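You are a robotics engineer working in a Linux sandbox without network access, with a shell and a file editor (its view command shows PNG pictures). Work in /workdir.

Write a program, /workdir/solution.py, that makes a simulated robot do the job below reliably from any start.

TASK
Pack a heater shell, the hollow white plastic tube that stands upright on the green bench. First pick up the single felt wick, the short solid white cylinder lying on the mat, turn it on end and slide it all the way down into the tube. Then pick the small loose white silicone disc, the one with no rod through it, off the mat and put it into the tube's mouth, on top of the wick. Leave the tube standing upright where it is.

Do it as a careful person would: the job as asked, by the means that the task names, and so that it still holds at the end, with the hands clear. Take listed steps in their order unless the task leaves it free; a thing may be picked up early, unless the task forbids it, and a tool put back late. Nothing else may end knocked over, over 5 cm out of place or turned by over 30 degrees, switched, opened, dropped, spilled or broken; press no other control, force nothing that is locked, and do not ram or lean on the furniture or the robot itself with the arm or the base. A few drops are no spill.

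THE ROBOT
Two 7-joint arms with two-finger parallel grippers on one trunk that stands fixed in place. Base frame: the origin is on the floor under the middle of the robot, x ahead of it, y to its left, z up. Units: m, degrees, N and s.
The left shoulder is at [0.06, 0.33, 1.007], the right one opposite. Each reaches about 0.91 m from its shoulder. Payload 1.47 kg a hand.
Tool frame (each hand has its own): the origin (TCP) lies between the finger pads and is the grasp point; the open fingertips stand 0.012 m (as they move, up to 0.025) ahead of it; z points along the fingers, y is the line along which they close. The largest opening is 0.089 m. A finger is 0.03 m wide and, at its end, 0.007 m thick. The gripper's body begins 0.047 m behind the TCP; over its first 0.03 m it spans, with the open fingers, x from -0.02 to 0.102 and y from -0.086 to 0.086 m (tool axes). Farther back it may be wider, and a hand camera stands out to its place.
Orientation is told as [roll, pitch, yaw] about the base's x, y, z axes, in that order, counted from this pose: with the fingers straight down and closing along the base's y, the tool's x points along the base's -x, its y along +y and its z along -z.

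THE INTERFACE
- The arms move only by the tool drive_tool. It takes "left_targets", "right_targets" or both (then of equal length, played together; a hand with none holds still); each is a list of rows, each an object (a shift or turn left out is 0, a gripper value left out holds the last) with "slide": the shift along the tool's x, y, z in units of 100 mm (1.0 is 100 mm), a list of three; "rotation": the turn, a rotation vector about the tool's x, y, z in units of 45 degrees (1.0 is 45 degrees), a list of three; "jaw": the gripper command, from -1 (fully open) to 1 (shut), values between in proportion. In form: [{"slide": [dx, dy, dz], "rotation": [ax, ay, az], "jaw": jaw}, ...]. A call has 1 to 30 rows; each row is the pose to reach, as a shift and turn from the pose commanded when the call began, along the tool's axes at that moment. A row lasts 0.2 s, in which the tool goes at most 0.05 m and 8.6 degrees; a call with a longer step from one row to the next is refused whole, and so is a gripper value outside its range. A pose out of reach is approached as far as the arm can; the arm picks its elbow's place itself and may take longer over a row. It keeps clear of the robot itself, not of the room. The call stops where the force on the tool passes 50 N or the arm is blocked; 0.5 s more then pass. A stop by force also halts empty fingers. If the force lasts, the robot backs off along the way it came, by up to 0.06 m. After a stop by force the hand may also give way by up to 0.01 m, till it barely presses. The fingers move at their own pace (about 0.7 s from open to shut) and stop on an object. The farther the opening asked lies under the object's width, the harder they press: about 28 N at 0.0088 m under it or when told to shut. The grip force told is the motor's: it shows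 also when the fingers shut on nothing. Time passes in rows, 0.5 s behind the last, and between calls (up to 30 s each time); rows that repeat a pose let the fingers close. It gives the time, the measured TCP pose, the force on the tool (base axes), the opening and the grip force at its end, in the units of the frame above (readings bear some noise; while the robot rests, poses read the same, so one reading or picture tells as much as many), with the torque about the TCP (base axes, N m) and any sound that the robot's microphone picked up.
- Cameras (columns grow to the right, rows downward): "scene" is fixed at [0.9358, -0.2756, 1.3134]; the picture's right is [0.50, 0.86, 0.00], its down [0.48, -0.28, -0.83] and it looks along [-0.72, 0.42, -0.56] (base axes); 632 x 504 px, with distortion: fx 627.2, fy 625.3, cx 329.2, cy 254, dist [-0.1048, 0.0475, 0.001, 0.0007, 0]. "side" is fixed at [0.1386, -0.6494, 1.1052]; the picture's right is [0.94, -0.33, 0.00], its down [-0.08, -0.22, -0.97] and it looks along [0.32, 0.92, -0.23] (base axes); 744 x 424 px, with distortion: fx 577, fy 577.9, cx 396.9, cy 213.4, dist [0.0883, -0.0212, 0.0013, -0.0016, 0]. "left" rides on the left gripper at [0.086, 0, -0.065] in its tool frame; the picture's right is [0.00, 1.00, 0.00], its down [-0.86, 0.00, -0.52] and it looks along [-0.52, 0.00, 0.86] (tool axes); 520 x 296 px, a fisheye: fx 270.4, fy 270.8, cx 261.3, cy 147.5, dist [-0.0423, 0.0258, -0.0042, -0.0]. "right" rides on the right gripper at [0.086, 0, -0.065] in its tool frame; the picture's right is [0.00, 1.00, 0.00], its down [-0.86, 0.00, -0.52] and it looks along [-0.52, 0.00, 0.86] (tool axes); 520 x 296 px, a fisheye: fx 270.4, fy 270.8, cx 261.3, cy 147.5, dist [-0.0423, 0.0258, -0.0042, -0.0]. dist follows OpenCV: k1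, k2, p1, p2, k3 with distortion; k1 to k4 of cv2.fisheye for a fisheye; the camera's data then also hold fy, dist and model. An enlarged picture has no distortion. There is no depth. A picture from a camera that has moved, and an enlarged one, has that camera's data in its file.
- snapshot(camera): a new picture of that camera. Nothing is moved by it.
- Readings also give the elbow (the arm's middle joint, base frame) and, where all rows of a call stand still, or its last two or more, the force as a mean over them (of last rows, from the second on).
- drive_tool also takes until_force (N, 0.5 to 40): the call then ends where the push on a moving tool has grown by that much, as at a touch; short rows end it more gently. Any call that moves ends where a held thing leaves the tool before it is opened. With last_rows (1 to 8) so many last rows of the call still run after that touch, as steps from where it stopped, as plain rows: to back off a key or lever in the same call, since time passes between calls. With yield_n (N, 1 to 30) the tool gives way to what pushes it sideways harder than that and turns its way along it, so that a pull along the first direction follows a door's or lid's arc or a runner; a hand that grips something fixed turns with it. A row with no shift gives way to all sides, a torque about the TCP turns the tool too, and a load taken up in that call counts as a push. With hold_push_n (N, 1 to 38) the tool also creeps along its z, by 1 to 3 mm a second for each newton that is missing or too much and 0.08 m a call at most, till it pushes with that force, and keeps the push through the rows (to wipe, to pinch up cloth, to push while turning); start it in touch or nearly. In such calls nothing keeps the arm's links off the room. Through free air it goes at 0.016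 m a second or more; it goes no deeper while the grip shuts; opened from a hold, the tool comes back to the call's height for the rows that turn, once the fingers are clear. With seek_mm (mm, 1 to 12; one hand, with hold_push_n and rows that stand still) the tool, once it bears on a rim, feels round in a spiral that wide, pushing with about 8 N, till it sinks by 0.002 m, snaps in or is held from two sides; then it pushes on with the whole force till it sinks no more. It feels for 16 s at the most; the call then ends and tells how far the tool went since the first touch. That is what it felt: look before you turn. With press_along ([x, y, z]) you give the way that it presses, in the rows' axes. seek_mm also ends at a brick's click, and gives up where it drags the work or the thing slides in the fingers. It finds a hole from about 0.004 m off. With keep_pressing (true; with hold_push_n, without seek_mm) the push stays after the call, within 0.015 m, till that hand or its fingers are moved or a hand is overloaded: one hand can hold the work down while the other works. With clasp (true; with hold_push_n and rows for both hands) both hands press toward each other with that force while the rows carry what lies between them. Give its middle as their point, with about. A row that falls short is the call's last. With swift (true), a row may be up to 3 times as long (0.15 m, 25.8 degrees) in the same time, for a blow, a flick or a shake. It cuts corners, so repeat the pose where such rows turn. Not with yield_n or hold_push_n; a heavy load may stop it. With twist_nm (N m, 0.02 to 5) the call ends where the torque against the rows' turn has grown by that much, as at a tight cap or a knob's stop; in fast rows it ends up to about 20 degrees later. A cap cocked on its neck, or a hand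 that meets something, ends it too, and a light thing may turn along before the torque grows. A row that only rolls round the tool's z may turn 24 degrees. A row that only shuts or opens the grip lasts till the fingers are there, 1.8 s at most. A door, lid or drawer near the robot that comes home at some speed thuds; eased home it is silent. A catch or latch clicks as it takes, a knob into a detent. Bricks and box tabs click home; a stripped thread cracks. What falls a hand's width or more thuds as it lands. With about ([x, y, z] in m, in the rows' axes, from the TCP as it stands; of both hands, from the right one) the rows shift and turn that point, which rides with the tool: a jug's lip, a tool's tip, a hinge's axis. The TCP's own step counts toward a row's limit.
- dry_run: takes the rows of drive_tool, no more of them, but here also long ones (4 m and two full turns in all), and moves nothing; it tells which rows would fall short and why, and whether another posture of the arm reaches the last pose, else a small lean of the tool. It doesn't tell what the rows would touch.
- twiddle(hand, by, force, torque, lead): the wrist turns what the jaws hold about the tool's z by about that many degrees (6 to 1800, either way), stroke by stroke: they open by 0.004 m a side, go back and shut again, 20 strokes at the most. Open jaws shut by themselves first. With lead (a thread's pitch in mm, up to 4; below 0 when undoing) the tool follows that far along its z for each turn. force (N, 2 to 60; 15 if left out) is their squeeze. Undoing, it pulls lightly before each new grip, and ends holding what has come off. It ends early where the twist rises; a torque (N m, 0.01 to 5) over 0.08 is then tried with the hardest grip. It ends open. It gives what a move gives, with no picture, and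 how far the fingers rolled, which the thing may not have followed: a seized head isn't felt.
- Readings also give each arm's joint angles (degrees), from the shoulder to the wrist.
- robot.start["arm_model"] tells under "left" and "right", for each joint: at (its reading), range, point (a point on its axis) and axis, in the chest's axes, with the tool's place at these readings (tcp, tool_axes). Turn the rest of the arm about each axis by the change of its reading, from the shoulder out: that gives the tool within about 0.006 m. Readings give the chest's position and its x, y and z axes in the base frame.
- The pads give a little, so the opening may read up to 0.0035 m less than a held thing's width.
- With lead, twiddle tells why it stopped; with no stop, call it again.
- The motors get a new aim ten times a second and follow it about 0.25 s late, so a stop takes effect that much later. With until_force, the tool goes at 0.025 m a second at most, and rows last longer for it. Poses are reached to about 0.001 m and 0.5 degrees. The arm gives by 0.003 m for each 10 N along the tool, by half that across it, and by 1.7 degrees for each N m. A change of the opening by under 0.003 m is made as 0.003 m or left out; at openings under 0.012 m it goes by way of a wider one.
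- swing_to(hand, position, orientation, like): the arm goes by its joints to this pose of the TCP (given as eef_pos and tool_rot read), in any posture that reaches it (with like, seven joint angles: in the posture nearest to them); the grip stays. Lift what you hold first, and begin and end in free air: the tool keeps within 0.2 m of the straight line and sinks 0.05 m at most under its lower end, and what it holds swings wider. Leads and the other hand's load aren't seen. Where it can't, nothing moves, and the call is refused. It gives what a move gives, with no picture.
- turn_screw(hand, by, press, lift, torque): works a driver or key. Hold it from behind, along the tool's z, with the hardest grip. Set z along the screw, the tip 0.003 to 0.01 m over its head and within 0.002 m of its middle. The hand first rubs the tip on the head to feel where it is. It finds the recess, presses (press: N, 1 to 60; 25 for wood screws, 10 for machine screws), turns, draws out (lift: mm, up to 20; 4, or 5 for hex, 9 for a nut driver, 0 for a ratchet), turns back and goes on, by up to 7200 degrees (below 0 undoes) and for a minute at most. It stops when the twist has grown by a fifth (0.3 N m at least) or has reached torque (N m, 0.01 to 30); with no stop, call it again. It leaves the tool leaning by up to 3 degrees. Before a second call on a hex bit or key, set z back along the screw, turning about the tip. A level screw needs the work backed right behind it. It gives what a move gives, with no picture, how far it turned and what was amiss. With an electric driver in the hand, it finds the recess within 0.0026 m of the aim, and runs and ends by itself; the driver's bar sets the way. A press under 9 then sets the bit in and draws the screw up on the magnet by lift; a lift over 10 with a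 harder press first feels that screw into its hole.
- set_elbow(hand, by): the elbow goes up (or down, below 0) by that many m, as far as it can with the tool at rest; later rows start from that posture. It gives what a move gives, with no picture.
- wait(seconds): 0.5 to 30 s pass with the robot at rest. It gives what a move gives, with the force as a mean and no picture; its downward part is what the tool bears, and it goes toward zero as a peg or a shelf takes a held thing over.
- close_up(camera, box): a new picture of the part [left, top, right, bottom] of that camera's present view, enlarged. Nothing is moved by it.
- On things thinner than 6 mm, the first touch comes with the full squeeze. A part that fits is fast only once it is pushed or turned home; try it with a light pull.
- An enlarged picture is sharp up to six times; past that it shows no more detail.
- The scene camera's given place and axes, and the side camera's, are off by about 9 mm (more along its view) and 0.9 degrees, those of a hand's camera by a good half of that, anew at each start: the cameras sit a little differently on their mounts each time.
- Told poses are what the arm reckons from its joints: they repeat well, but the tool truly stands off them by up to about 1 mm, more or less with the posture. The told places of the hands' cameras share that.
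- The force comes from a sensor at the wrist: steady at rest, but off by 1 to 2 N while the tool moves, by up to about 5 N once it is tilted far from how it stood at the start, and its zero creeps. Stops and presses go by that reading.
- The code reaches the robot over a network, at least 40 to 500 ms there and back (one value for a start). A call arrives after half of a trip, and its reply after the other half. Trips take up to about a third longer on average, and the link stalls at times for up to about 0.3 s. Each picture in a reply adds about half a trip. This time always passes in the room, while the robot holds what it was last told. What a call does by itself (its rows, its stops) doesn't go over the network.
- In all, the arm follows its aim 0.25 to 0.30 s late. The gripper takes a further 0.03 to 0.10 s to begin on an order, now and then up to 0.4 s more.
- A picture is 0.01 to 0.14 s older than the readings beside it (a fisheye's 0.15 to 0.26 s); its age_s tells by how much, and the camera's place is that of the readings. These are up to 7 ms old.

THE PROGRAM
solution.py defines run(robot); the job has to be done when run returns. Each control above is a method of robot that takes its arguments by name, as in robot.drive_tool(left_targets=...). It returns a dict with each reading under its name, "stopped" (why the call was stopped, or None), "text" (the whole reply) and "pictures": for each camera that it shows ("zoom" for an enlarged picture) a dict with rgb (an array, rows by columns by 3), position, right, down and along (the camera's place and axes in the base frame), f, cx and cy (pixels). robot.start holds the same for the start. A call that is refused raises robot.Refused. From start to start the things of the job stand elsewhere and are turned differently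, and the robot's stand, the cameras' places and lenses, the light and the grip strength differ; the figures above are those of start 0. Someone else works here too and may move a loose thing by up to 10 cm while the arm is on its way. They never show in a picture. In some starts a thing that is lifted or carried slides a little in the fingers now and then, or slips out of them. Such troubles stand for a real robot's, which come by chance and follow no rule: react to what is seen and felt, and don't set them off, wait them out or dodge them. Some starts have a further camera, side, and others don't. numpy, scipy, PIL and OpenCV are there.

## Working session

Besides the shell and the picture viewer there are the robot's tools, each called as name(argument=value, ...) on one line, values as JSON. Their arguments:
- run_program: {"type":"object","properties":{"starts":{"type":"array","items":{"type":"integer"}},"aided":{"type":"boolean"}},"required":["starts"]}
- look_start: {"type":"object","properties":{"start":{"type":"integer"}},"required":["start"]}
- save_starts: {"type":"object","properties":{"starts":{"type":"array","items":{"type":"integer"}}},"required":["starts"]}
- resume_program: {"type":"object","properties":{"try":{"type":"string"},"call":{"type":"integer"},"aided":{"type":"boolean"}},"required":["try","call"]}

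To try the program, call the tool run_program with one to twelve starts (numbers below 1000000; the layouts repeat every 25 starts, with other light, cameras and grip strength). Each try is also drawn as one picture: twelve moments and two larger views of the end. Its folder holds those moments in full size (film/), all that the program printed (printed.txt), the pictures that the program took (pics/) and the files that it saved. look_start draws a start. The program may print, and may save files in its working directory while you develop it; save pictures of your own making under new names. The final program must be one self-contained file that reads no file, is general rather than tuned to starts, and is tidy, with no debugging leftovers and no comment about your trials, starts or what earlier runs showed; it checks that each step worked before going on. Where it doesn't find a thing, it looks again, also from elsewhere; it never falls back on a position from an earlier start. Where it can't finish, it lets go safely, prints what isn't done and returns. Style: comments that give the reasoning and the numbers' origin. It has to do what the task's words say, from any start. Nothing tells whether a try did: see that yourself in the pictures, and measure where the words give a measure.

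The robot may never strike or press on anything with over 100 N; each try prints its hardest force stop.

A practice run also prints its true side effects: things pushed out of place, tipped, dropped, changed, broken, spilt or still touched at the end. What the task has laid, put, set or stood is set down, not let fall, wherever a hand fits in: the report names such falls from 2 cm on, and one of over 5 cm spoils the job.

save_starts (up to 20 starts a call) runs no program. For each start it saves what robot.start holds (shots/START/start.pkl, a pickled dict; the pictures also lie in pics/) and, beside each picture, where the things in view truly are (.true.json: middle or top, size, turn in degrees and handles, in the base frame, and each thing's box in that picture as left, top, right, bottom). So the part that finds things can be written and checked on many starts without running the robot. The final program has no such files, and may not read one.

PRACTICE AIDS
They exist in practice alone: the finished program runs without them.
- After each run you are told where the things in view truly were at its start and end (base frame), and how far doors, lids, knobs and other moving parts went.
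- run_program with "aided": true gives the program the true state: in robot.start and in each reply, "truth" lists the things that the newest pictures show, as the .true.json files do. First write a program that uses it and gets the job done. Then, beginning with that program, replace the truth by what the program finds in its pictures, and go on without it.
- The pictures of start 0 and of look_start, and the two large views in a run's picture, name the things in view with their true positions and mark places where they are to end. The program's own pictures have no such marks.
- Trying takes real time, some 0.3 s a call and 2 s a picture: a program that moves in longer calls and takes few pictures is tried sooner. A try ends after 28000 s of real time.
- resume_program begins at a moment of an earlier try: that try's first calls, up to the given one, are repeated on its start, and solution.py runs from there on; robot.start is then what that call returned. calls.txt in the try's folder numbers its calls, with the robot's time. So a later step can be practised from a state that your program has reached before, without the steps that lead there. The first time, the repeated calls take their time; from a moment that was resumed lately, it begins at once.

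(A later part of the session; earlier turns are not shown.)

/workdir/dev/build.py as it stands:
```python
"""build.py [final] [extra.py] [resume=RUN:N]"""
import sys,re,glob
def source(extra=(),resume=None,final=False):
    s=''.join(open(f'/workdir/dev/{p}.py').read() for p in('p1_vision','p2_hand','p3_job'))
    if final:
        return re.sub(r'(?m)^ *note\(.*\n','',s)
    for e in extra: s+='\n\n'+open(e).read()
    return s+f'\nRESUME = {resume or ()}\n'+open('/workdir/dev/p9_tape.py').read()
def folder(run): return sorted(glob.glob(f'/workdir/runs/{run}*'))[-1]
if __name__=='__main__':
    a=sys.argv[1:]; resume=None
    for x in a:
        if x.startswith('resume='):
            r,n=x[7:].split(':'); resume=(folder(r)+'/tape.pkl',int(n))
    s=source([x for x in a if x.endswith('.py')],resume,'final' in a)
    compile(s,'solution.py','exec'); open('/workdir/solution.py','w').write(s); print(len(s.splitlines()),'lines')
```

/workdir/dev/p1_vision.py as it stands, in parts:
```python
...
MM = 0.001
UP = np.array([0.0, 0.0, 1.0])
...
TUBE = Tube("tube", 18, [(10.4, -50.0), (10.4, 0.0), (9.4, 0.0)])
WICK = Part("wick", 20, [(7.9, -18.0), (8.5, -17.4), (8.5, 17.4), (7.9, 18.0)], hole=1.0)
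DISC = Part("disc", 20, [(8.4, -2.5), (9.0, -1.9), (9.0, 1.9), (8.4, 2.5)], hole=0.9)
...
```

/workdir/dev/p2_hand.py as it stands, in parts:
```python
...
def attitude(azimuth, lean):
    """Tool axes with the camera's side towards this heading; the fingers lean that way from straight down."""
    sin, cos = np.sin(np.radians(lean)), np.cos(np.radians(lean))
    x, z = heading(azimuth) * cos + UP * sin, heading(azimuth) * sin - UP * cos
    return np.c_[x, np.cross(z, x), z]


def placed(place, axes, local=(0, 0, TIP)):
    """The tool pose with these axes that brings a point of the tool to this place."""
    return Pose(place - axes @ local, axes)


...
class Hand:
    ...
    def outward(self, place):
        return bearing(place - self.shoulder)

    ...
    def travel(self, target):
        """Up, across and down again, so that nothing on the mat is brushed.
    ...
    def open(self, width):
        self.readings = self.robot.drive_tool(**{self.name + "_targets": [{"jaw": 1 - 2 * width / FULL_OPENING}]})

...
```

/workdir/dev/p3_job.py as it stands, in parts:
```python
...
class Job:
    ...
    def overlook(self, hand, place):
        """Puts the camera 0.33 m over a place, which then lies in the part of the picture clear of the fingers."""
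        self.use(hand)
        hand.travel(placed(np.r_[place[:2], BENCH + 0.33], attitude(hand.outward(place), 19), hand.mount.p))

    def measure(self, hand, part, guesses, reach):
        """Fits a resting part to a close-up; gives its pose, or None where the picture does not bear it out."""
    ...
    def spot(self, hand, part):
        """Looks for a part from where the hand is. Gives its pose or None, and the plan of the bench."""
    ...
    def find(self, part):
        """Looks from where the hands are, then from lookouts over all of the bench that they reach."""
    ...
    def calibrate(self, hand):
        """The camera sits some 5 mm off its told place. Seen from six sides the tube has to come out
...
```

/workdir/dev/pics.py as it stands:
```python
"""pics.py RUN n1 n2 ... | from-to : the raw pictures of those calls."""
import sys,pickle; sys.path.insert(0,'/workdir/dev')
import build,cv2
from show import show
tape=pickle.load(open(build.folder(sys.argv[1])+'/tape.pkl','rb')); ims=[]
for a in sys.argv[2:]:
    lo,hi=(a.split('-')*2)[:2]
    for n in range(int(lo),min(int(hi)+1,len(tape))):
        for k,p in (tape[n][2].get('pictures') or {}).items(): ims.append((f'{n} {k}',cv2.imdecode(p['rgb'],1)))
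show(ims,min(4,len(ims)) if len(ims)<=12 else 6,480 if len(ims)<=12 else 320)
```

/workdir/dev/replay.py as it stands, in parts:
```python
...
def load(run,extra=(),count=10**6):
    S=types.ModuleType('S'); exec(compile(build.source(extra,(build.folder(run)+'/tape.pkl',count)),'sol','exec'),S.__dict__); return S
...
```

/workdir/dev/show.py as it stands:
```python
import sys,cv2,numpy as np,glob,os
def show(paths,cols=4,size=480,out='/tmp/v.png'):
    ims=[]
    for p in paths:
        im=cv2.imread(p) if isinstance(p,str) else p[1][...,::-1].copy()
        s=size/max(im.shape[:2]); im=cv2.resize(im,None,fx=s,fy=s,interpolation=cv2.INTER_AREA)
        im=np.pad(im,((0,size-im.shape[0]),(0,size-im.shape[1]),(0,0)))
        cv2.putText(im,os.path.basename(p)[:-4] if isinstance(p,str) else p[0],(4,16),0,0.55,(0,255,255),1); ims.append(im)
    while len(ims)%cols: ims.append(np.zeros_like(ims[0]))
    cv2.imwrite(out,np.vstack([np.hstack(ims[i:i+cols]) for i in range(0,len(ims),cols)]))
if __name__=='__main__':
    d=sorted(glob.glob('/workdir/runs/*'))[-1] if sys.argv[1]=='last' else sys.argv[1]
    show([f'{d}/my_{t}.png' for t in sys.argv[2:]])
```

run_program(starts=[0,3], aided=true)

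```text
start 0: the program ran to its end; ended at 225 s after 141 calls; force stops 0; side effects: none; picture: runs/009_start0/film.png
truly, at the start (base frame, m): fibre wick middle [0.474, 0.05, 0.758], turned 45.0 degrees; first shell bore top [0.58, 0.085, 0.752], turned -45.0 degrees; silicone disc middle [0.454, -0.065, 0.753], turned -70.0 degrees; plastic shell middle [0.58, 0.085, 0.775], turned -45.0 degrees; sleeve tub lid middle [0.672, 0.247, 0.798], turned -44.0 degrees; sleeve tub middle [0.672, 0.247, 0.775], turned -44.0 degrees; plastic shell middle [0.704, 0.486, 0.869], turned 45.0 degrees
truly, at the end (base frame, m): fibre wick middle [0.597, 0.044, 0.758], turned -160.0 degrees; first shell bore top [0.58, 0.085, 0.752], turned -45.0 degrees; silicone disc middle [0.58, 0.084, 0.761], turned 148.0 degrees; top left small parts cabinet drawer middle [0.735, 0.517, 0.984], slid to 0.0 (shut 0.0, open 0.125); plastic shell middle [0.704, 0.486, 0.869], turned 45.0 degrees
truly, parts that move: top left small parts cabinet drawer slides from 0 (shut) to 125 (open) mm: 0 at the start, 0 to 0 on the way, 0 at the end; middle third small parts cabinet drawer slides from 0 (shut) to 125 (open) mm: 0 at the start, 0 to 0 on the way, 0 at the end; middle right small parts cabinet drawer slides from 0 (shut) to 125 (open) mm: 0 at the start, 0 to 0 on the way, 0 at the end; bottom third small parts cabinet drawer slides from 0 (shut) to 125 (open) mm: 0 at the start, 0 to 0 on the way, 0 at the end; middle second small parts cabinet drawer slides from 0 (shut) to 125 (open) mm: 0 at the start, 0 to 0 on the way, 0 at the end; bottom right small parts cabinet drawer slides from 0 (shut) to 125 (open) mm: 0 at the start, 0 to 0 on the way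, 0 at the end
.7, -0.0] 0.97
[30] grip right [-44.25, -10.0] [41.95, 45.41]
[34] measure wick [474.12, 49.15, 759.6] [-0.72, 0.7, -0.03] 1.0
[37] floor -0.32 [0.0, -0.1, 0.3]
[40] measure wick [473.95, 48.66, 759.5] [0.72, -0.7, 0.03] 0.87
[42] settle [-0.17, -0.12, -0.22]
[42] at grip [-0.26, -0.03, -0.2]
[43] gripped 14.4 3.0
[44] in hand [-0.54, -0.07, 1.55] [0.27, 1.0, 1.57] 0.84 0.85 0.85 -1.15
[49] in hand [-1.06, 0.38, 1.72] [-0.12, 5.1, -0.68] 0.97 0.85 0.85 -1.08
[50] rim [-0.03, 0.66, -0.63] 0.99 miss [6.61, -102.45, 33.8]
[53] settle [-0.57, -0.2, 0.44]
[55] settle [-0.01, -0.2, -0.06]
[56] in hand [-0.23, 0.02, 0.02] [0.0, 0.03, 0.0] 0.98 0.85 0.85 -1.13
[57] rim [0.42, -0.48, 0.3] 0.96 miss [-0.34, 0.14, 29.86]
[59] settle [-0.4, 0.07, -0.25]
[61] settle [0.3, 0.07, 0.15]
[62] in hand [-0.02, 0.01, 0.01] [-0.01, -0.03, -0.02] 0.95 0.85 0.85 -1.11
[63] rim [-0.0, 0.05, -0.07] 0.96 miss [0.29, -0.02, 22.25]
[65] settle [0.3, 0.01, 0.23]
[66] in hand [0.26, -0.04, -0.04] [0.01, 0.02, 0.02] 0.95 0.85 0.85 -1.1
[67] rim [-0.0, 0.04, -0.11] 0.96 miss [0.23, 0.08, 22.14]
[69] inserted 23.8 True [0.33, 0.28, 1.94] [-0.6, -0.6, 1.7] [-29.4, 73.9, 68.0, 102.6, 28.3, 26.2, -114.4]
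[86] measure disc [454.96, -65.73, 751.44] [0.01, 0.01, 1.0] 1.0
[90] measure disc [455.0, -63.78, 751.74] [-0.01, 0.02, 1.0] 1.0
[90] grip right [30.0, 20.0] [0.0, 115.2]
[94] measure disc [453.12, -65.51, 750.85] [-0.0, -0.0, 1.0] 0.94
[97] floor -0.32 [0.0, 0.0, 0.2]
[100] measure disc [452.33, -65.46, 750.43] [0.01, 0.0, 1.0] 0.96
[102] settle [0.26, 0.28, 0.0]
[102] at grip [0.26, 0.28, 0.0]
[103] gripped 17.2 7.5
[104] in hand [-0.99, 0.24, -0.76] [0.18, 2.05, 0.07] 1.0 0.99 0.96 -0.7
[108] in hand [-0.8, 0.2, -0.76] [-0.09, 1.54, -0.03] 0.98 0.99 0.96 -0.85
[109] rim [-1.42, -0.04, 0.85] 1.0 miss [-45.35, -36.83, 17.26]
[112] settle [0.26, 0.38, 0.64]
[114] settle [-0.34, -0.02, -0.16]
[115] in hand [0.04, -0.01, -0.01] [0.08, -0.02, 0.03] 0.98 0.99 0.96 -0.8
[116] rim [0.41, 0.41, 0.99] 0.26 miss [-0.77, -0.39, 13.26]
[118] settle [-0.31, 0.32, 0.66]
[120] settle [-0.21, -0.18, -0.04]
[121] in hand [-0.19, 0.0, 0.0] [0.1, 0.21, 0.03] 0.98 0.99 0.96 -0.86
[122] rim [0.15, 0.31, 1.38] 0.23 miss [-0.29, -0.46, 5.26]
[124] settle [-0.2, -0.26, -0.42]
[125] in hand [0.03, 0.0, 0.0] [-0.04, -0.03, -0.01] 0.98 0.99 0.96 -0.87
[126] rim [-0.22, -0.36, -0.92] 0.34 miss [0.02, 0.1, 6.95]
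[128] inserted 2.22 False [-0.2, 0.21, -1.74] [0.0, -0.2, 2.6] [21.3, 37.6, 20.2, 96.1, -21.6, 31.3, 13.8]

start 3: the program ran to its end; ended at 164 s after 156 calls; force stops 0; side effects: none; picture: runs/009_start3/film.png
truly, at the start (base frame, m): fibre wick middle [0.544, 0.049, 0.758], turned 45.0 degrees; first shell bore top [0.651, 0.085, 0.752], turned -45.0 degrees; plastic shell middle [0.651, 0.085, 0.775], turned -45.0 degrees; sleeve tub lid middle [0.743, 0.247, 0.798], turned -44.0 degrees
truly, at the end (base frame, m): fibre wick middle [0.651, 0.085, 0.77], turned 173.0 degrees; first shell bore top [0.651, 0.085, 0.752], turned -45.0 degrees; silicone disc middle [0.651, 0.085, 0.791], turned 142.0 degrees
truly, parts that move: middle third small parts cabinet drawer slides from 0 (shut) to 125 (open) mm: 0 at the start, 0 to 0 on the way, 0 at the end; bottom third small parts cabinet drawer slides from 0 (shut) to 125 (open) mm: 0 at the start, 0 to 0 on the way, 0 at the end; middle right small parts cabinet drawer slides from 0 (shut) to 125 (open) mm: 0 at the start, 0 to 0 on the way, 0 at the end; middle second small parts cabinet drawer slides from 0 (shut) to 125 (open) mm: 0 at the start, 0 to 0 on the way, 0 at the end; top third small parts cabinet drawer slides from 0 (shut) to 125 (open) mm: 0 at the start, 0 to 0 on the way, 0 at the end; bottom second small parts cabinet drawer slides from 0 (shut) to 125 (open) mm: 0 at the start, 0 to 0 on the way, 0 at the end; bottom right small parts cabinet drawer slides from 0 (shut) to 125 (open) mm: 0 at the start, 0 to 0 on the way, 0 at the end
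0.99
[47] grip right [-45.26, -10.0] [46.49, 47.62]
[51] measure wick [545.19, 49.17, 759.21] [-0.7, 0.71, -0.02] 1.0
[54] floor 0.08 [0.4, 0.1, 0.8]
[57] measure wick [545.27, 49.43, 758.61] [0.7, -0.71, 0.02] 0.93
[59] settle [-0.31, -0.01, 0.1]
[59] at grip [-0.28, 0.02, 0.1]
[60] gripped 14.4 3.5
[61] in hand [0.11, -0.13, 0.26] [0.1, 0.25, 0.56] 0.88 0.86 0.85 -1.19
[66] in hand [-0.85, -0.09, 0.23] [0.11, 0.61, 0.6] 1.0 0.86 0.85 -1.06
[67] rim [-0.04, 1.18, -1.85] 0.92 miss [0.51, -102.53, 35.38]
[70] settle [0.23, 0.07, -0.3]
[71] in hand [-0.02, -0.02, -0.01] [0.0, 0.07, 0.02] 0.97 0.86 0.85 -1.02
[72] rim [-0.06, -1.23, 1.71] 0.96 miss [0.22, 1.22, 28.03]
[74] settle [-0.29, -0.03, -0.28]
[75] in hand [0.02, 0.0, 0.0] [-0.0, -0.02, -0.01] 0.97 0.86 0.85 -1.01
[76] rim [-0.06, 0.13, 0.11] 0.93 miss [-0.27, -0.2, 21.61]
[78] settle [-0.22, -0.16, -0.4]
[79] in hand [0.02, 0.0, -0.0] [-0.0, -0.01, -0.0] 0.97 0.86 0.85 -1.01
[80] rim [0.0, 0.05, -0.1] 0.92 miss [-0.27, -0.24, 21.69]
[83] inserted 23.57 False [-0.57, -0.04, -23.61] [0.5, 0.3, -0.5] [-19.4, 76.1, 58.4, 83.8, 41.5, 37.0, -124.6]
[97] measure disc [357.89, 225.22, 752.53] [-0.02, 0.08, 1.0] 0.12
[101] measure disc [681.2, -236.18, 751.99] [-0.02, 0.04, 1.0] 1.0
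[105] measure disc [681.94, -236.24, 751.47] [-0.02, 0.03, 1.0] 1.0
[105] grip right [10.0, 20.0] [0.0, 268.99]
[109] measure disc [681.52, -236.23, 750.59] [-0.0, -0.01, 1.0] 0.99
[112] floor 0.08 [0.3, 0.3, 0.3]
[115] measure disc [680.88, -236.35, 750.34] [0.01, -0.0, 1.0] 1.0
[117] settle [-0.19, -0.56, 0.6]
[119] settle [-0.19, 0.34, 0.3]
[119] at grip [-0.18, 0.31, 0.3]
[120] gripped 17.3 6.6
[121] in hand [0.33, -0.07, -1.12] [0.07, 1.07, 0.03] 1.0 0.99 0.96 -0.94
[125] in hand [0.39, -0.08, -1.12] [-0.03, 1.02, -0.01] 1.0 0.99 0.96 -0.96
[126] rim [-0.45, -0.57, 0.28] 0.98 miss [-49.34, -33.2, 15.21]
[129] settle [-0.53, -0.28, -0.83]
[131] settle [0.1, -0.08, -0.09]
[132] in hand [0.11, -0.02, -0.02] [0.02, -0.14, 0.01] 0.96 0.99 0.96 -1.03
[133] rim [0.14, -0.02, 0.5] 0.3 miss [-0.1, -0.06, 13.83]
[135] settle [0.32, 0.13, 0.15]
[136] in hand [-0.02, -0.0, -0.0] [0.05, 0.1, 0.02] 0.94 0.99 0.96 -0.97
[137] rim [0.14, -0.02, -0.0] 0.37 miss [0.2, 0.17, 6.63]
[139] settle [0.16, 0.06, 0.17]
[140] in hand [0.05, 0.0, -0.0] [-0.06, -0.17, -0.02] 0.92 0.99 0.96 -1.01
[141] rim [-0.62, -0.13, -1.15] 0.3 miss [0.8, 0.16, 7.73]
[143] inserted 3.92 True [0.2, 0.36, -0.87] [0.5, -0.1, 0.3] [31.3, 45.8, 5.1, 79.7, -6.3, 35.5, 3.7]
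```

```bash
cd /workdir; python3 - <<'E'
import pickle
t=pickle.load(open('/workdir/runs/009_start0/tape.pkl','rb'))
for n in (64,65,68,69,127,128):
    r=t[n][2]; print(n,t[n][0],r.get('right_eef_pos'),r.get('right_contact_force'),r.get('right_wrist_torque'),r.get('right_width'),r.get('stopped'))
E
python3 dev/pics.py 009_start0 66-73 125-140; cp /tmp/v.png /tmp/v1.png; python3 dev/replay.py 009_start0 86 130 > /dev/null 2>&1
```

```text
64 drive_tool [0.5811, 0.0707, 0.8507] [-0.6, -0.4, 1.1] [-0.16, -0.03, -0.09] 0.0144 None
65 wait [0.5811, 0.0707, 0.8507] [-0.6, -0.4, 1.1] [-0.16, -0.03, -0.08] 0.0144 None
68 drive_tool [0.5812, 0.0709, 0.8485] [-0.5, -0.6, 2.3] [-0.19, -0.04, -0.07] 0.0144 stopped in row 6 (right hand): the force on the tool changed by as much as was asked; the commanded pose now lies on the row's line, as far along as the tool got
69 wait [0.5812, 0.0709, 0.8485] [-0.6, -0.6, 1.7] [-0.19, -0.04, -0.09] 0.0144 None
127 drive_tool [0.5808, 0.0879, 0.8304] [-0.3, -0.6, 2.0] [0.04, 0.03, 0.02] 0.0172 None
128 wait [0.5808, 0.0878, 0.8304] [0.0, -0.2, 2.6] [0.04, 0.03, 0.01] 0.0172 None
```

View /tmp/v1.png

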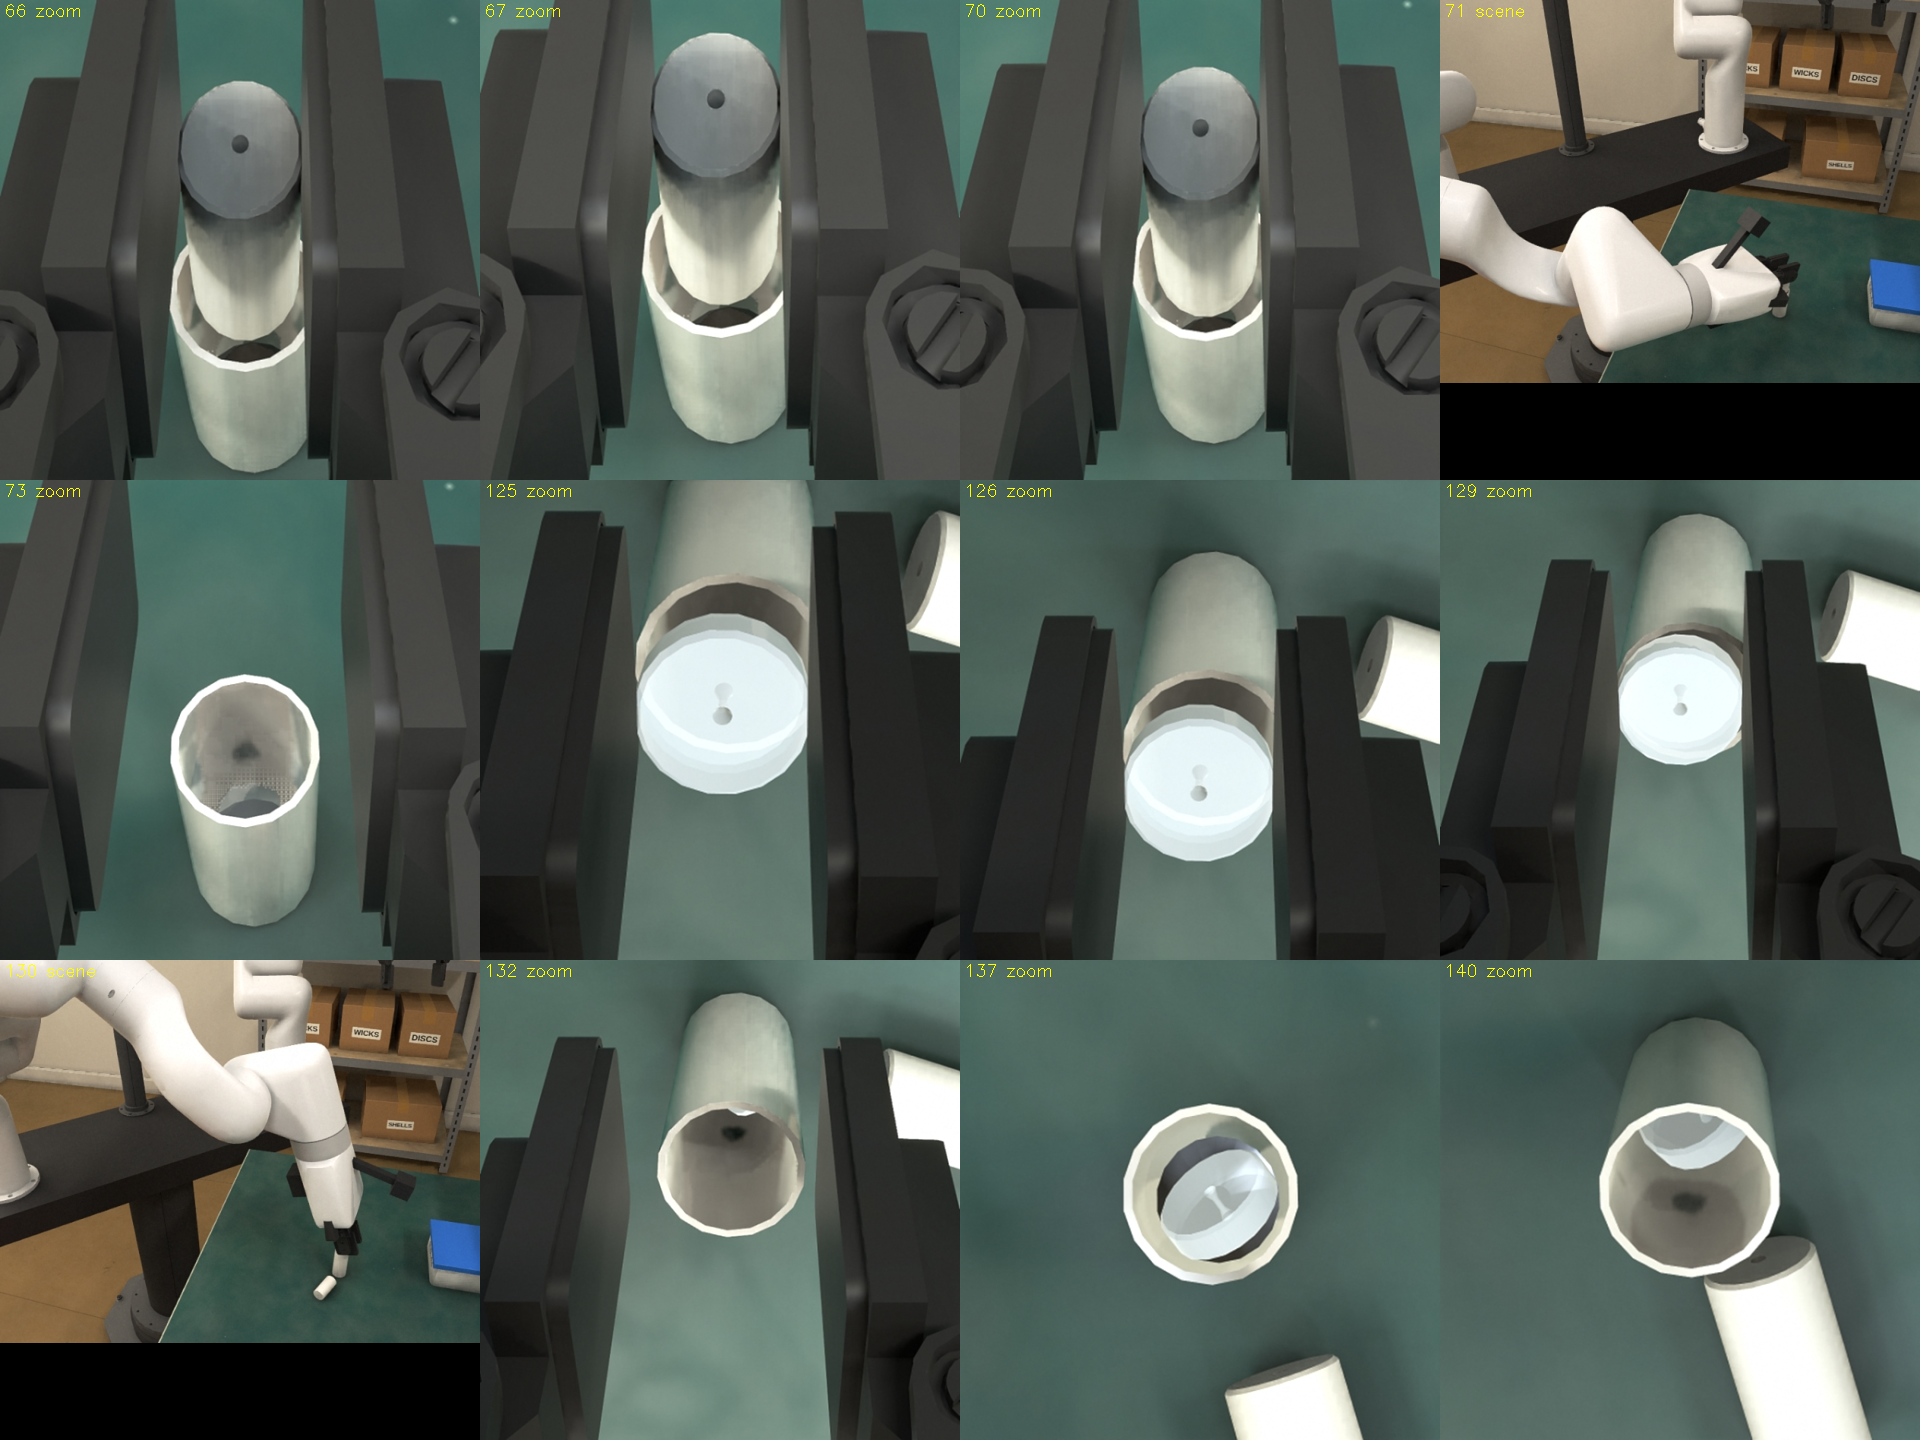

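View /tmp/v.png

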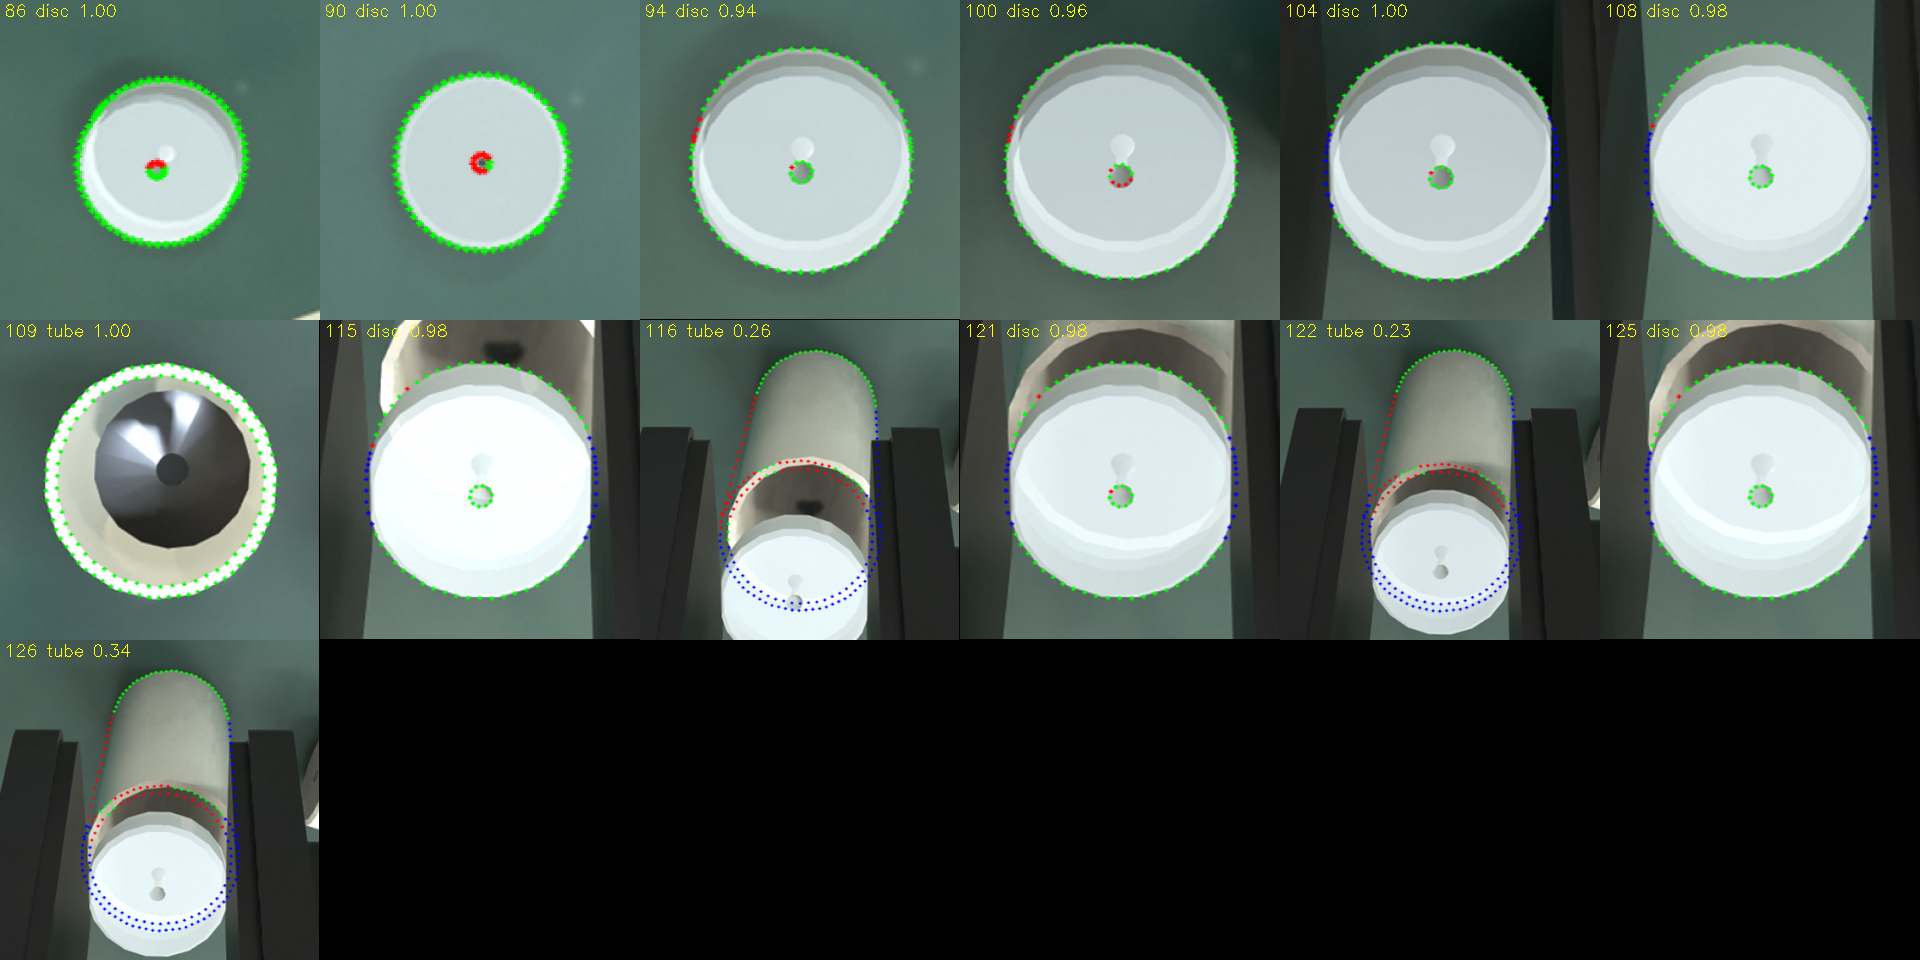

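```bash
cd /workdir; cat > dev/x2.py <<'E'
def run(robot):
    job = Job(robot)
    job.find(TUBE); job.find(WICK); job.find(DISC)
    hand = job.hands[0]
    job.calibrate(hand)
    for part in (WICK, DISC, TUBE):
        pose = job.places[part]
        if part is not TUBE:
            job.overlook(hand, pose.p); pose = job.spot(hand, part)[0]
        for around, lean, height in ((-80, 10, 0.045), (-40, 0, 0.045), (0, 15, 0.045), (60, 40, 0.05), (60, 10, 0.03), (100, -10, 0.05), (100, 20, 0.10)):
            tool = placed(pose.p + UP * height, attitude(hand.outward(pose.p) + around, lean))
            hand.travel(tool)
            job.measure(hand, part, [pose], 10 * MM)
E
python3 dev/build.py dev/x2.py
```

```text
915 lines
```

run_program(starts=[0,19], aided=true)

```text
start 0: the program ran to its end; ended at 183 s after 100 calls; force stops 0; side effects: none; picture: runs/010_start0/film.png
truly, at the start (base frame, m): fibre wick middle [0.474, 0.05, 0.758], turned 45.0 degrees; first shell bore top [0.58, 0.085, 0.752], turned -45.0 degrees; silicone disc middle [0.454, -0.065, 0.753], turned -70.0 degrees; plastic shell middle [0.58, 0.085, 0.775], turned -45.0 degrees; sleeve tub lid middle [0.672, 0.247, 0.798], turned -44.0 degrees; sleeve tub middle [0.672, 0.247, 0.775], turned -44.0 degrees; plastic shell middle [0.704, 0.486, 0.869], turned 45.0 degrees
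truly, at the end (base frame, m): fibre wick middle [0.474, 0.05, 0.758], turned 45.0 degrees; first shell bore top [0.58, 0.085, 0.752], turned -45.0 degrees; silicone disc middle [0.454, -0.065, 0.753], turned -70.0 degrees; plastic shell middle [0.58, 0.085, 0.775], turned -45.0 degrees; sleeve tub lid middle [0.672, 0.247, 0.798], turned -44.0 degrees; sleeve tub middle [0.672, 0.247, 0.775], turned -44.0 degrees; finished heater unit middle [0.87, -0.026, 0.757], turned 45.0 degrees; finished heater unit middle [0.897, 0.005, 0.757], turned 49.0 degrees; insulating sleeve middle [0.841, 0.349, 0.861], turned 45.0 degrees; silicone disc middle [0.91, 0.28, 0.862], turned -45.0 degrees; finished heater unit middle [0.927, 0.037, 0.757], turned 42.0 degrees; finished heater unit middle [0.952, 0.066, 0.757], turned 44.0 degrees; silicone disc middle [0.931, 0.302, 0.862], turned -45.0 degrees; middle third small parts cabinet drawer middle [0.872, 0.38, 0.887], slid to 0.0 (shut 0.0, open 0.125); top left small parts cabinet drawer middle [0.735, 0.517, 0.984], slid to 0.0 (shut 0.0, open 0.125); top third small parts cabinet drawer middle [0.872, 0.38, 0.984], slid to 0.0 (shut 0.0, open 0.125)
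truly, parts that move: top left small parts cabinet drawer slides from 0 (shut) to 125 (open) mm: 0 at the start, 0 to 0 on the way, 0 at the end; middle third small parts cabinet drawer slides from 0 (shut) to 125 (open) mm: 0 at the start, 0 to 0 on the way, 0 at the end; middle right small parts cabinet drawer slides from 0 (shut) to 125 (open) mm: 0 at the start, 0 to 0 on the way, 0 at the end; bottom third small parts cabinet drawer slides from 0 (shut) to 125 (open) mm: 0 at the start, 0 to 0 on the way, 0 at the end; middle second small parts cabinet drawer slides from 0 (shut) to 125 (open) mm: 0 at the start, 0 to 0 on the way, 0 at the end; top third small parts cabinet drawer slides from 0 (shut) to 125 (open) mm: 0 at the start, 0 to 0 on the way, 0 at the end; top right small parts cabinet drawer slides from 0 (shut) to 125 (open) mm: 0 at the start, 0 to 0 on the way, 0 at the end
[2] measure tube [457.01, 18.73, 813.41] [0.12, 0.08, 0.99] 0.25
[3] measure tube [587.95, 82.45, 793.31] [-0.03, -0.01, 1.0] 0.98
[5] measure wick [482.62, 47.48, 748.68] [-0.71, 0.7, 0.0] 1.0
[7] measure disc [463.17, -68.2, 741.61] [-0.04, -0.0, 1.0] 1.0
[16] measure tube [574.33, 86.59, 794.51] [0.01, 0.01, 1.0] 1.0
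[19] measure tube [578.96, 89.75, 799.37] [0.01, -0.0, 1.0] 1.0
[22] measure tube [579.73, 84.82, 799.36] [-0.0, 0.0, 1.0] 1.0
[25] measure tube [579.27, 85.23, 799.35] [-0.0, 0.0, 1.0] 1.0
[28] measure tube [579.8, 85.28, 800.58] [0.01, -0.01, 1.0] 1.0
[28] calibrated 5 [4.14, 0.79, -6.93] [0.56, 0.04, 0.06] [579.47, 85.2, 800.32] 2.02
[32] measure wick [473.98, 49.41, 757.45] [-0.71, 0.71, -0.01] 0.99
[35] measure wick [472.88, 50.33, 757.5] [-0.71, 0.71, -0.01] 1.0
[38] measure wick [472.32, 49.73, 757.81] [-0.71, 0.71, -0.0] 1.0
[41] measure wick [472.87, 49.44, 757.43] [-0.71, 0.71, -0.0] 0.99
[44] measure wick [473.38, 49.46, 756.76] [-0.71, 0.71, 0.0] 1.0
[47] measure wick [473.47, 48.95, 757.61] [-0.71, 0.71, 0.01] 1.0
[50] measure wick [473.49, 50.0, 758.87] [-0.71, 0.7, 0.02] 0.97
[53] measure wick [473.84, 49.39, 757.21] [-0.71, 0.71, -0.0] 1.0
[57] measure disc [454.18, -65.3, 751.36] [0.02, 0.01, 1.0] 1.0
[60] measure disc [453.17, -64.11, 750.76] [0.01, 0.01, 1.0] 1.0
[63] measure disc [452.3, -64.79, 751.0] [0.02, 0.01, 1.0] 0.99
[66] measure disc [452.87, -65.64, 750.63] [0.0, -0.0, 1.0] 0.93
[69] measure disc [453.4, -65.26, 750.14] [-0.0, -0.01, 1.0] 1.0
[72] measure disc [453.65, -66.14, 750.61] [-0.0, 0.01, 1.0] 0.99
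[75] measure disc [455.32, -66.46, 750.45] [-0.01, 0.02, 1.0] 1.0
[78] measure disc [454.17, -65.58, 749.81] [0.01, -0.02, 1.0] 0.97
[82] measure tube [579.76, 85.04, 800.18] [0.01, -0.0, 1.0] 0.98
[85] measure tube [579.26, 84.78, 799.99] [0.01, 0.0, 1.0] 0.99
[88] measure tube [579.65, 84.86, 800.62] [0.0, 0.0, 1.0] 1.0
[91] measure tube [579.49, 84.9, 800.47] [0.03, 0.07, 1.0] 0.97
[94] measure tube [579.48, 84.86, 800.27] [-0.0, 0.01, 1.0] 1.0
[97] measure tube [580.21, 84.6, 799.83] [-0.01, 0.01, 1.0] 0.99
[100] measure tube [579.69, 85.09, 801.23] [-0.0, 0.0, 1.0] 1.0

start 19: the program ran to its end; ended at 136 s after 101 calls; force stops 0; side effects: none; picture: runs/010_start19/film.png
truly, at the start (base frame, m): fibre wick middle [0.509, 0.014, 0.758], turned 45.0 degrees; first shell bore top [0.615, 0.05, 0.752], turned -45.0 degrees; plastic shell middle [0.615, 0.05, 0.775], turned -45.0 degrees; sleeve tub lid middle [0.707, 0.212, 0.798], turned -44.0 degrees
truly, at the end (base frame, m): fibre wick middle [0.509, 0.014, 0.758], turned 45.0 degrees; first shell bore top [0.615, 0.05, 0.752], turned -45.0 degrees; plastic shell middle [0.615, 0.05, 0.775], turned -45.0 degrees; sleeve tub lid middle [0.707, 0.212, 0.798], turned -44.0 degrees; sleeve tub middle [0.707, 0.212, 0.775], turned -44.0 degrees; middle third small parts cabinet drawer middle [0.908, 0.345, 0.887], slid to 0.0 (shut 0.0, open 0.125); top third small parts cabinet drawer middle [0.908, 0.345, 0.984], slid to 0.0 (shut 0.0, open 0.125); middle right small parts cabinet drawer middle [0.976, 0.276, 0.887], slid to 0.0 (shut 0.0, open 0.125); top right small parts cabinet drawer middle [0.976, 0.276, 0.984], slid to 0.0 (shut 0.0, open 0.125); plastic shell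 middle [0.739, 0.451, 0.869], turned 45.0 degrees; middle second small parts cabinet drawer middle [0.839, 0.413, 0.887], slid to 0.0 (shut 0.0, open 0.125); finished heater unit middle [1.015, 0.06, 0.757], turned 50.0 degrees; top second small parts cabinet drawer middle [0.839, 0.413, 0.984], slid to 0.0 (shut 0.0, open 0.125); bottom third small parts cabinet drawer middle [0.908, 0.345, 0.79], slid to 0.0 (shut 0.0, open 0.125); top left small parts cabinet drawer middle [0.77, 0.482, 0.984], slid to 0.0 (shut 0.0, open 0.125); bottom right small parts cabinet drawer middle [0.976, 0.276, 0.79], slid to 0.0 (shut 0.0, open 0.125)
truly, parts that move: top left small parts cabinet drawer slides from 0 (shut) to 125 (open) mm: 0 at the start, 0 to 0 on the way, 0 at the end; middle third small parts cabinet drawer slides from 0 (shut) to 125 (open) mm: 0 at the start, 0 to 0 on the way, 0 at the end; top third small parts cabinet drawer slides from 0 (shut) to 125 (open) mm: 0 at the start, 0 to 0 on the way, 0 at the end; middle second small parts cabinet drawer slides from 0 (shut) to 125 (open) mm: 0 at the start, 0 to 0 on the way, 0 at the end; middle right small parts cabinet drawer slides from 0 (shut) to 125 (open) mm: 0 at the start, 0 to 0 on the way, 0 at the end; bottom third small parts cabinet drawer slides from 0 (shut) to 125 (open) mm: 0 at the start, 0 to 0 on the way, 0 at the end; top second small parts cabinet drawer slides from 0 (shut) to 125 (open) mm: 0 at the start, 0 to 0 on the way, 0 at the end; bottom second small parts cabinet drawer slides from 0 (shut) to 125 (open) mm: 0 at the start, 0 to 0 on the way, 0 at the end
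[2] measure tube [490.64, -13.04, 806.26] [0.11, -0.01, 0.99] 0.18
[3] measure tube [844.12, -69.25, 792.43] [0.01, 0.09, 1.0] 0.44
[4] measure tube [613.52, 48.84, 804.24] [-0.02, -0.01, 1.0] 0.98
[6] measure wick [507.45, 12.58, 761.33] [-0.74, 0.67, 0.05] 0.96
[8] measure disc [556.42, -63.92, 754.04] [-0.05, 0.01, 1.0] 1.0
[17] measure tube [614.05, 53.37, 807.85] [0.01, 0.01, 1.0] 1.0
[20] measure tube [618.48, 52.37, 800.35] [0.0, -0.0, 1.0] 0.99
[23] measure tube [614.95, 49.46, 799.61] [-0.0, 0.0, 1.0] 1.0
[26] measure tube [615.0, 49.65, 799.71] [0.0, 0.01, 1.0] 1.0
[29] measure tube [615.29, 49.97, 800.4] [0.02, -0.0, 1.0] 0.99
[29] calibrated 5 [3.82, -0.27, 6.87] [0.42, -0.06, 0.05] [615.04, 49.73, 800.55] 1.98
[33] measure wick [509.08, 14.5, 757.8] [-0.71, 0.7, -0.01] 1.0
[36] measure wick [508.54, 14.76, 757.58] [-0.71, 0.7, -0.01] 1.0
[39] measure wick [508.04, 14.37, 757.4] [-0.71, 0.7, -0.0] 0.99
[42] measure wick [508.38, 13.96, 757.57] [-0.71, 0.7, -0.0] 0.99
[45] measure wick [509.01, 13.98, 756.8] [-0.71, 0.7, -0.0] 1.0
[48] measure wick [508.76, 13.35, 757.79] [-0.71, 0.7, 0.01] 0.89
[51] measure wick [508.78, 14.33, 759.3] [-0.71, 0.7, 0.02] 0.93
[54] measure wick [509.06, 13.97, 757.28] [-0.71, 0.7, 0.0] 1.0
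[58] measure disc [556.07, -61.56, 751.68] [-0.0, 0.02, 1.0] 1.0
[61] measure disc [555.0, -61.28, 751.11] [0.01, -0.0, 1.0] 1.0
[64] measure disc [554.36, -61.56, 751.43] [0.01, -0.0, 1.0] 0.97
[67] measure disc [554.73, -62.5, 751.08] [0.0, 0.01, 1.0] 0.94
[70] measure disc [555.7, -62.22, 750.97] [0.0, 0.0, 1.0] 1.0
[73] measure disc [555.43, -63.27, 750.81] [0.0, 0.01, 1.0] 0.94
[76] measure disc [556.36, -63.12, 751.27] [-0.01, 0.02, 1.0] 0.96
[79] measure disc [556.14, -62.43, 750.01] [0.01, -0.02, 1.0] 0.97
[83] measure tube [614.93, 49.69, 800.25] [0.0, -0.0, 1.0] 1.0
[86] measure tube [614.85, 50.09, 800.38] [0.01, -0.0, 1.0] 0.98
[89] measure tube [614.92, 50.05, 800.5] [0.0, 0.0, 1.0] 1.0
[92] measure tube [614.74, 49.75, 801.08] [0.01, 0.0, 1.0] 0.98
[95] measure tube [614.93, 49.6, 800.48] [0.0, 0.01, 1.0] 1.0
[98] measure tube [615.17, 49.52, 800.29] [-0.0, 0.01, 1.0] 0.98
[101] measure tube [614.96, 50.05, 800.99] [-0.0, 0.0, 1.0] 1.0
```

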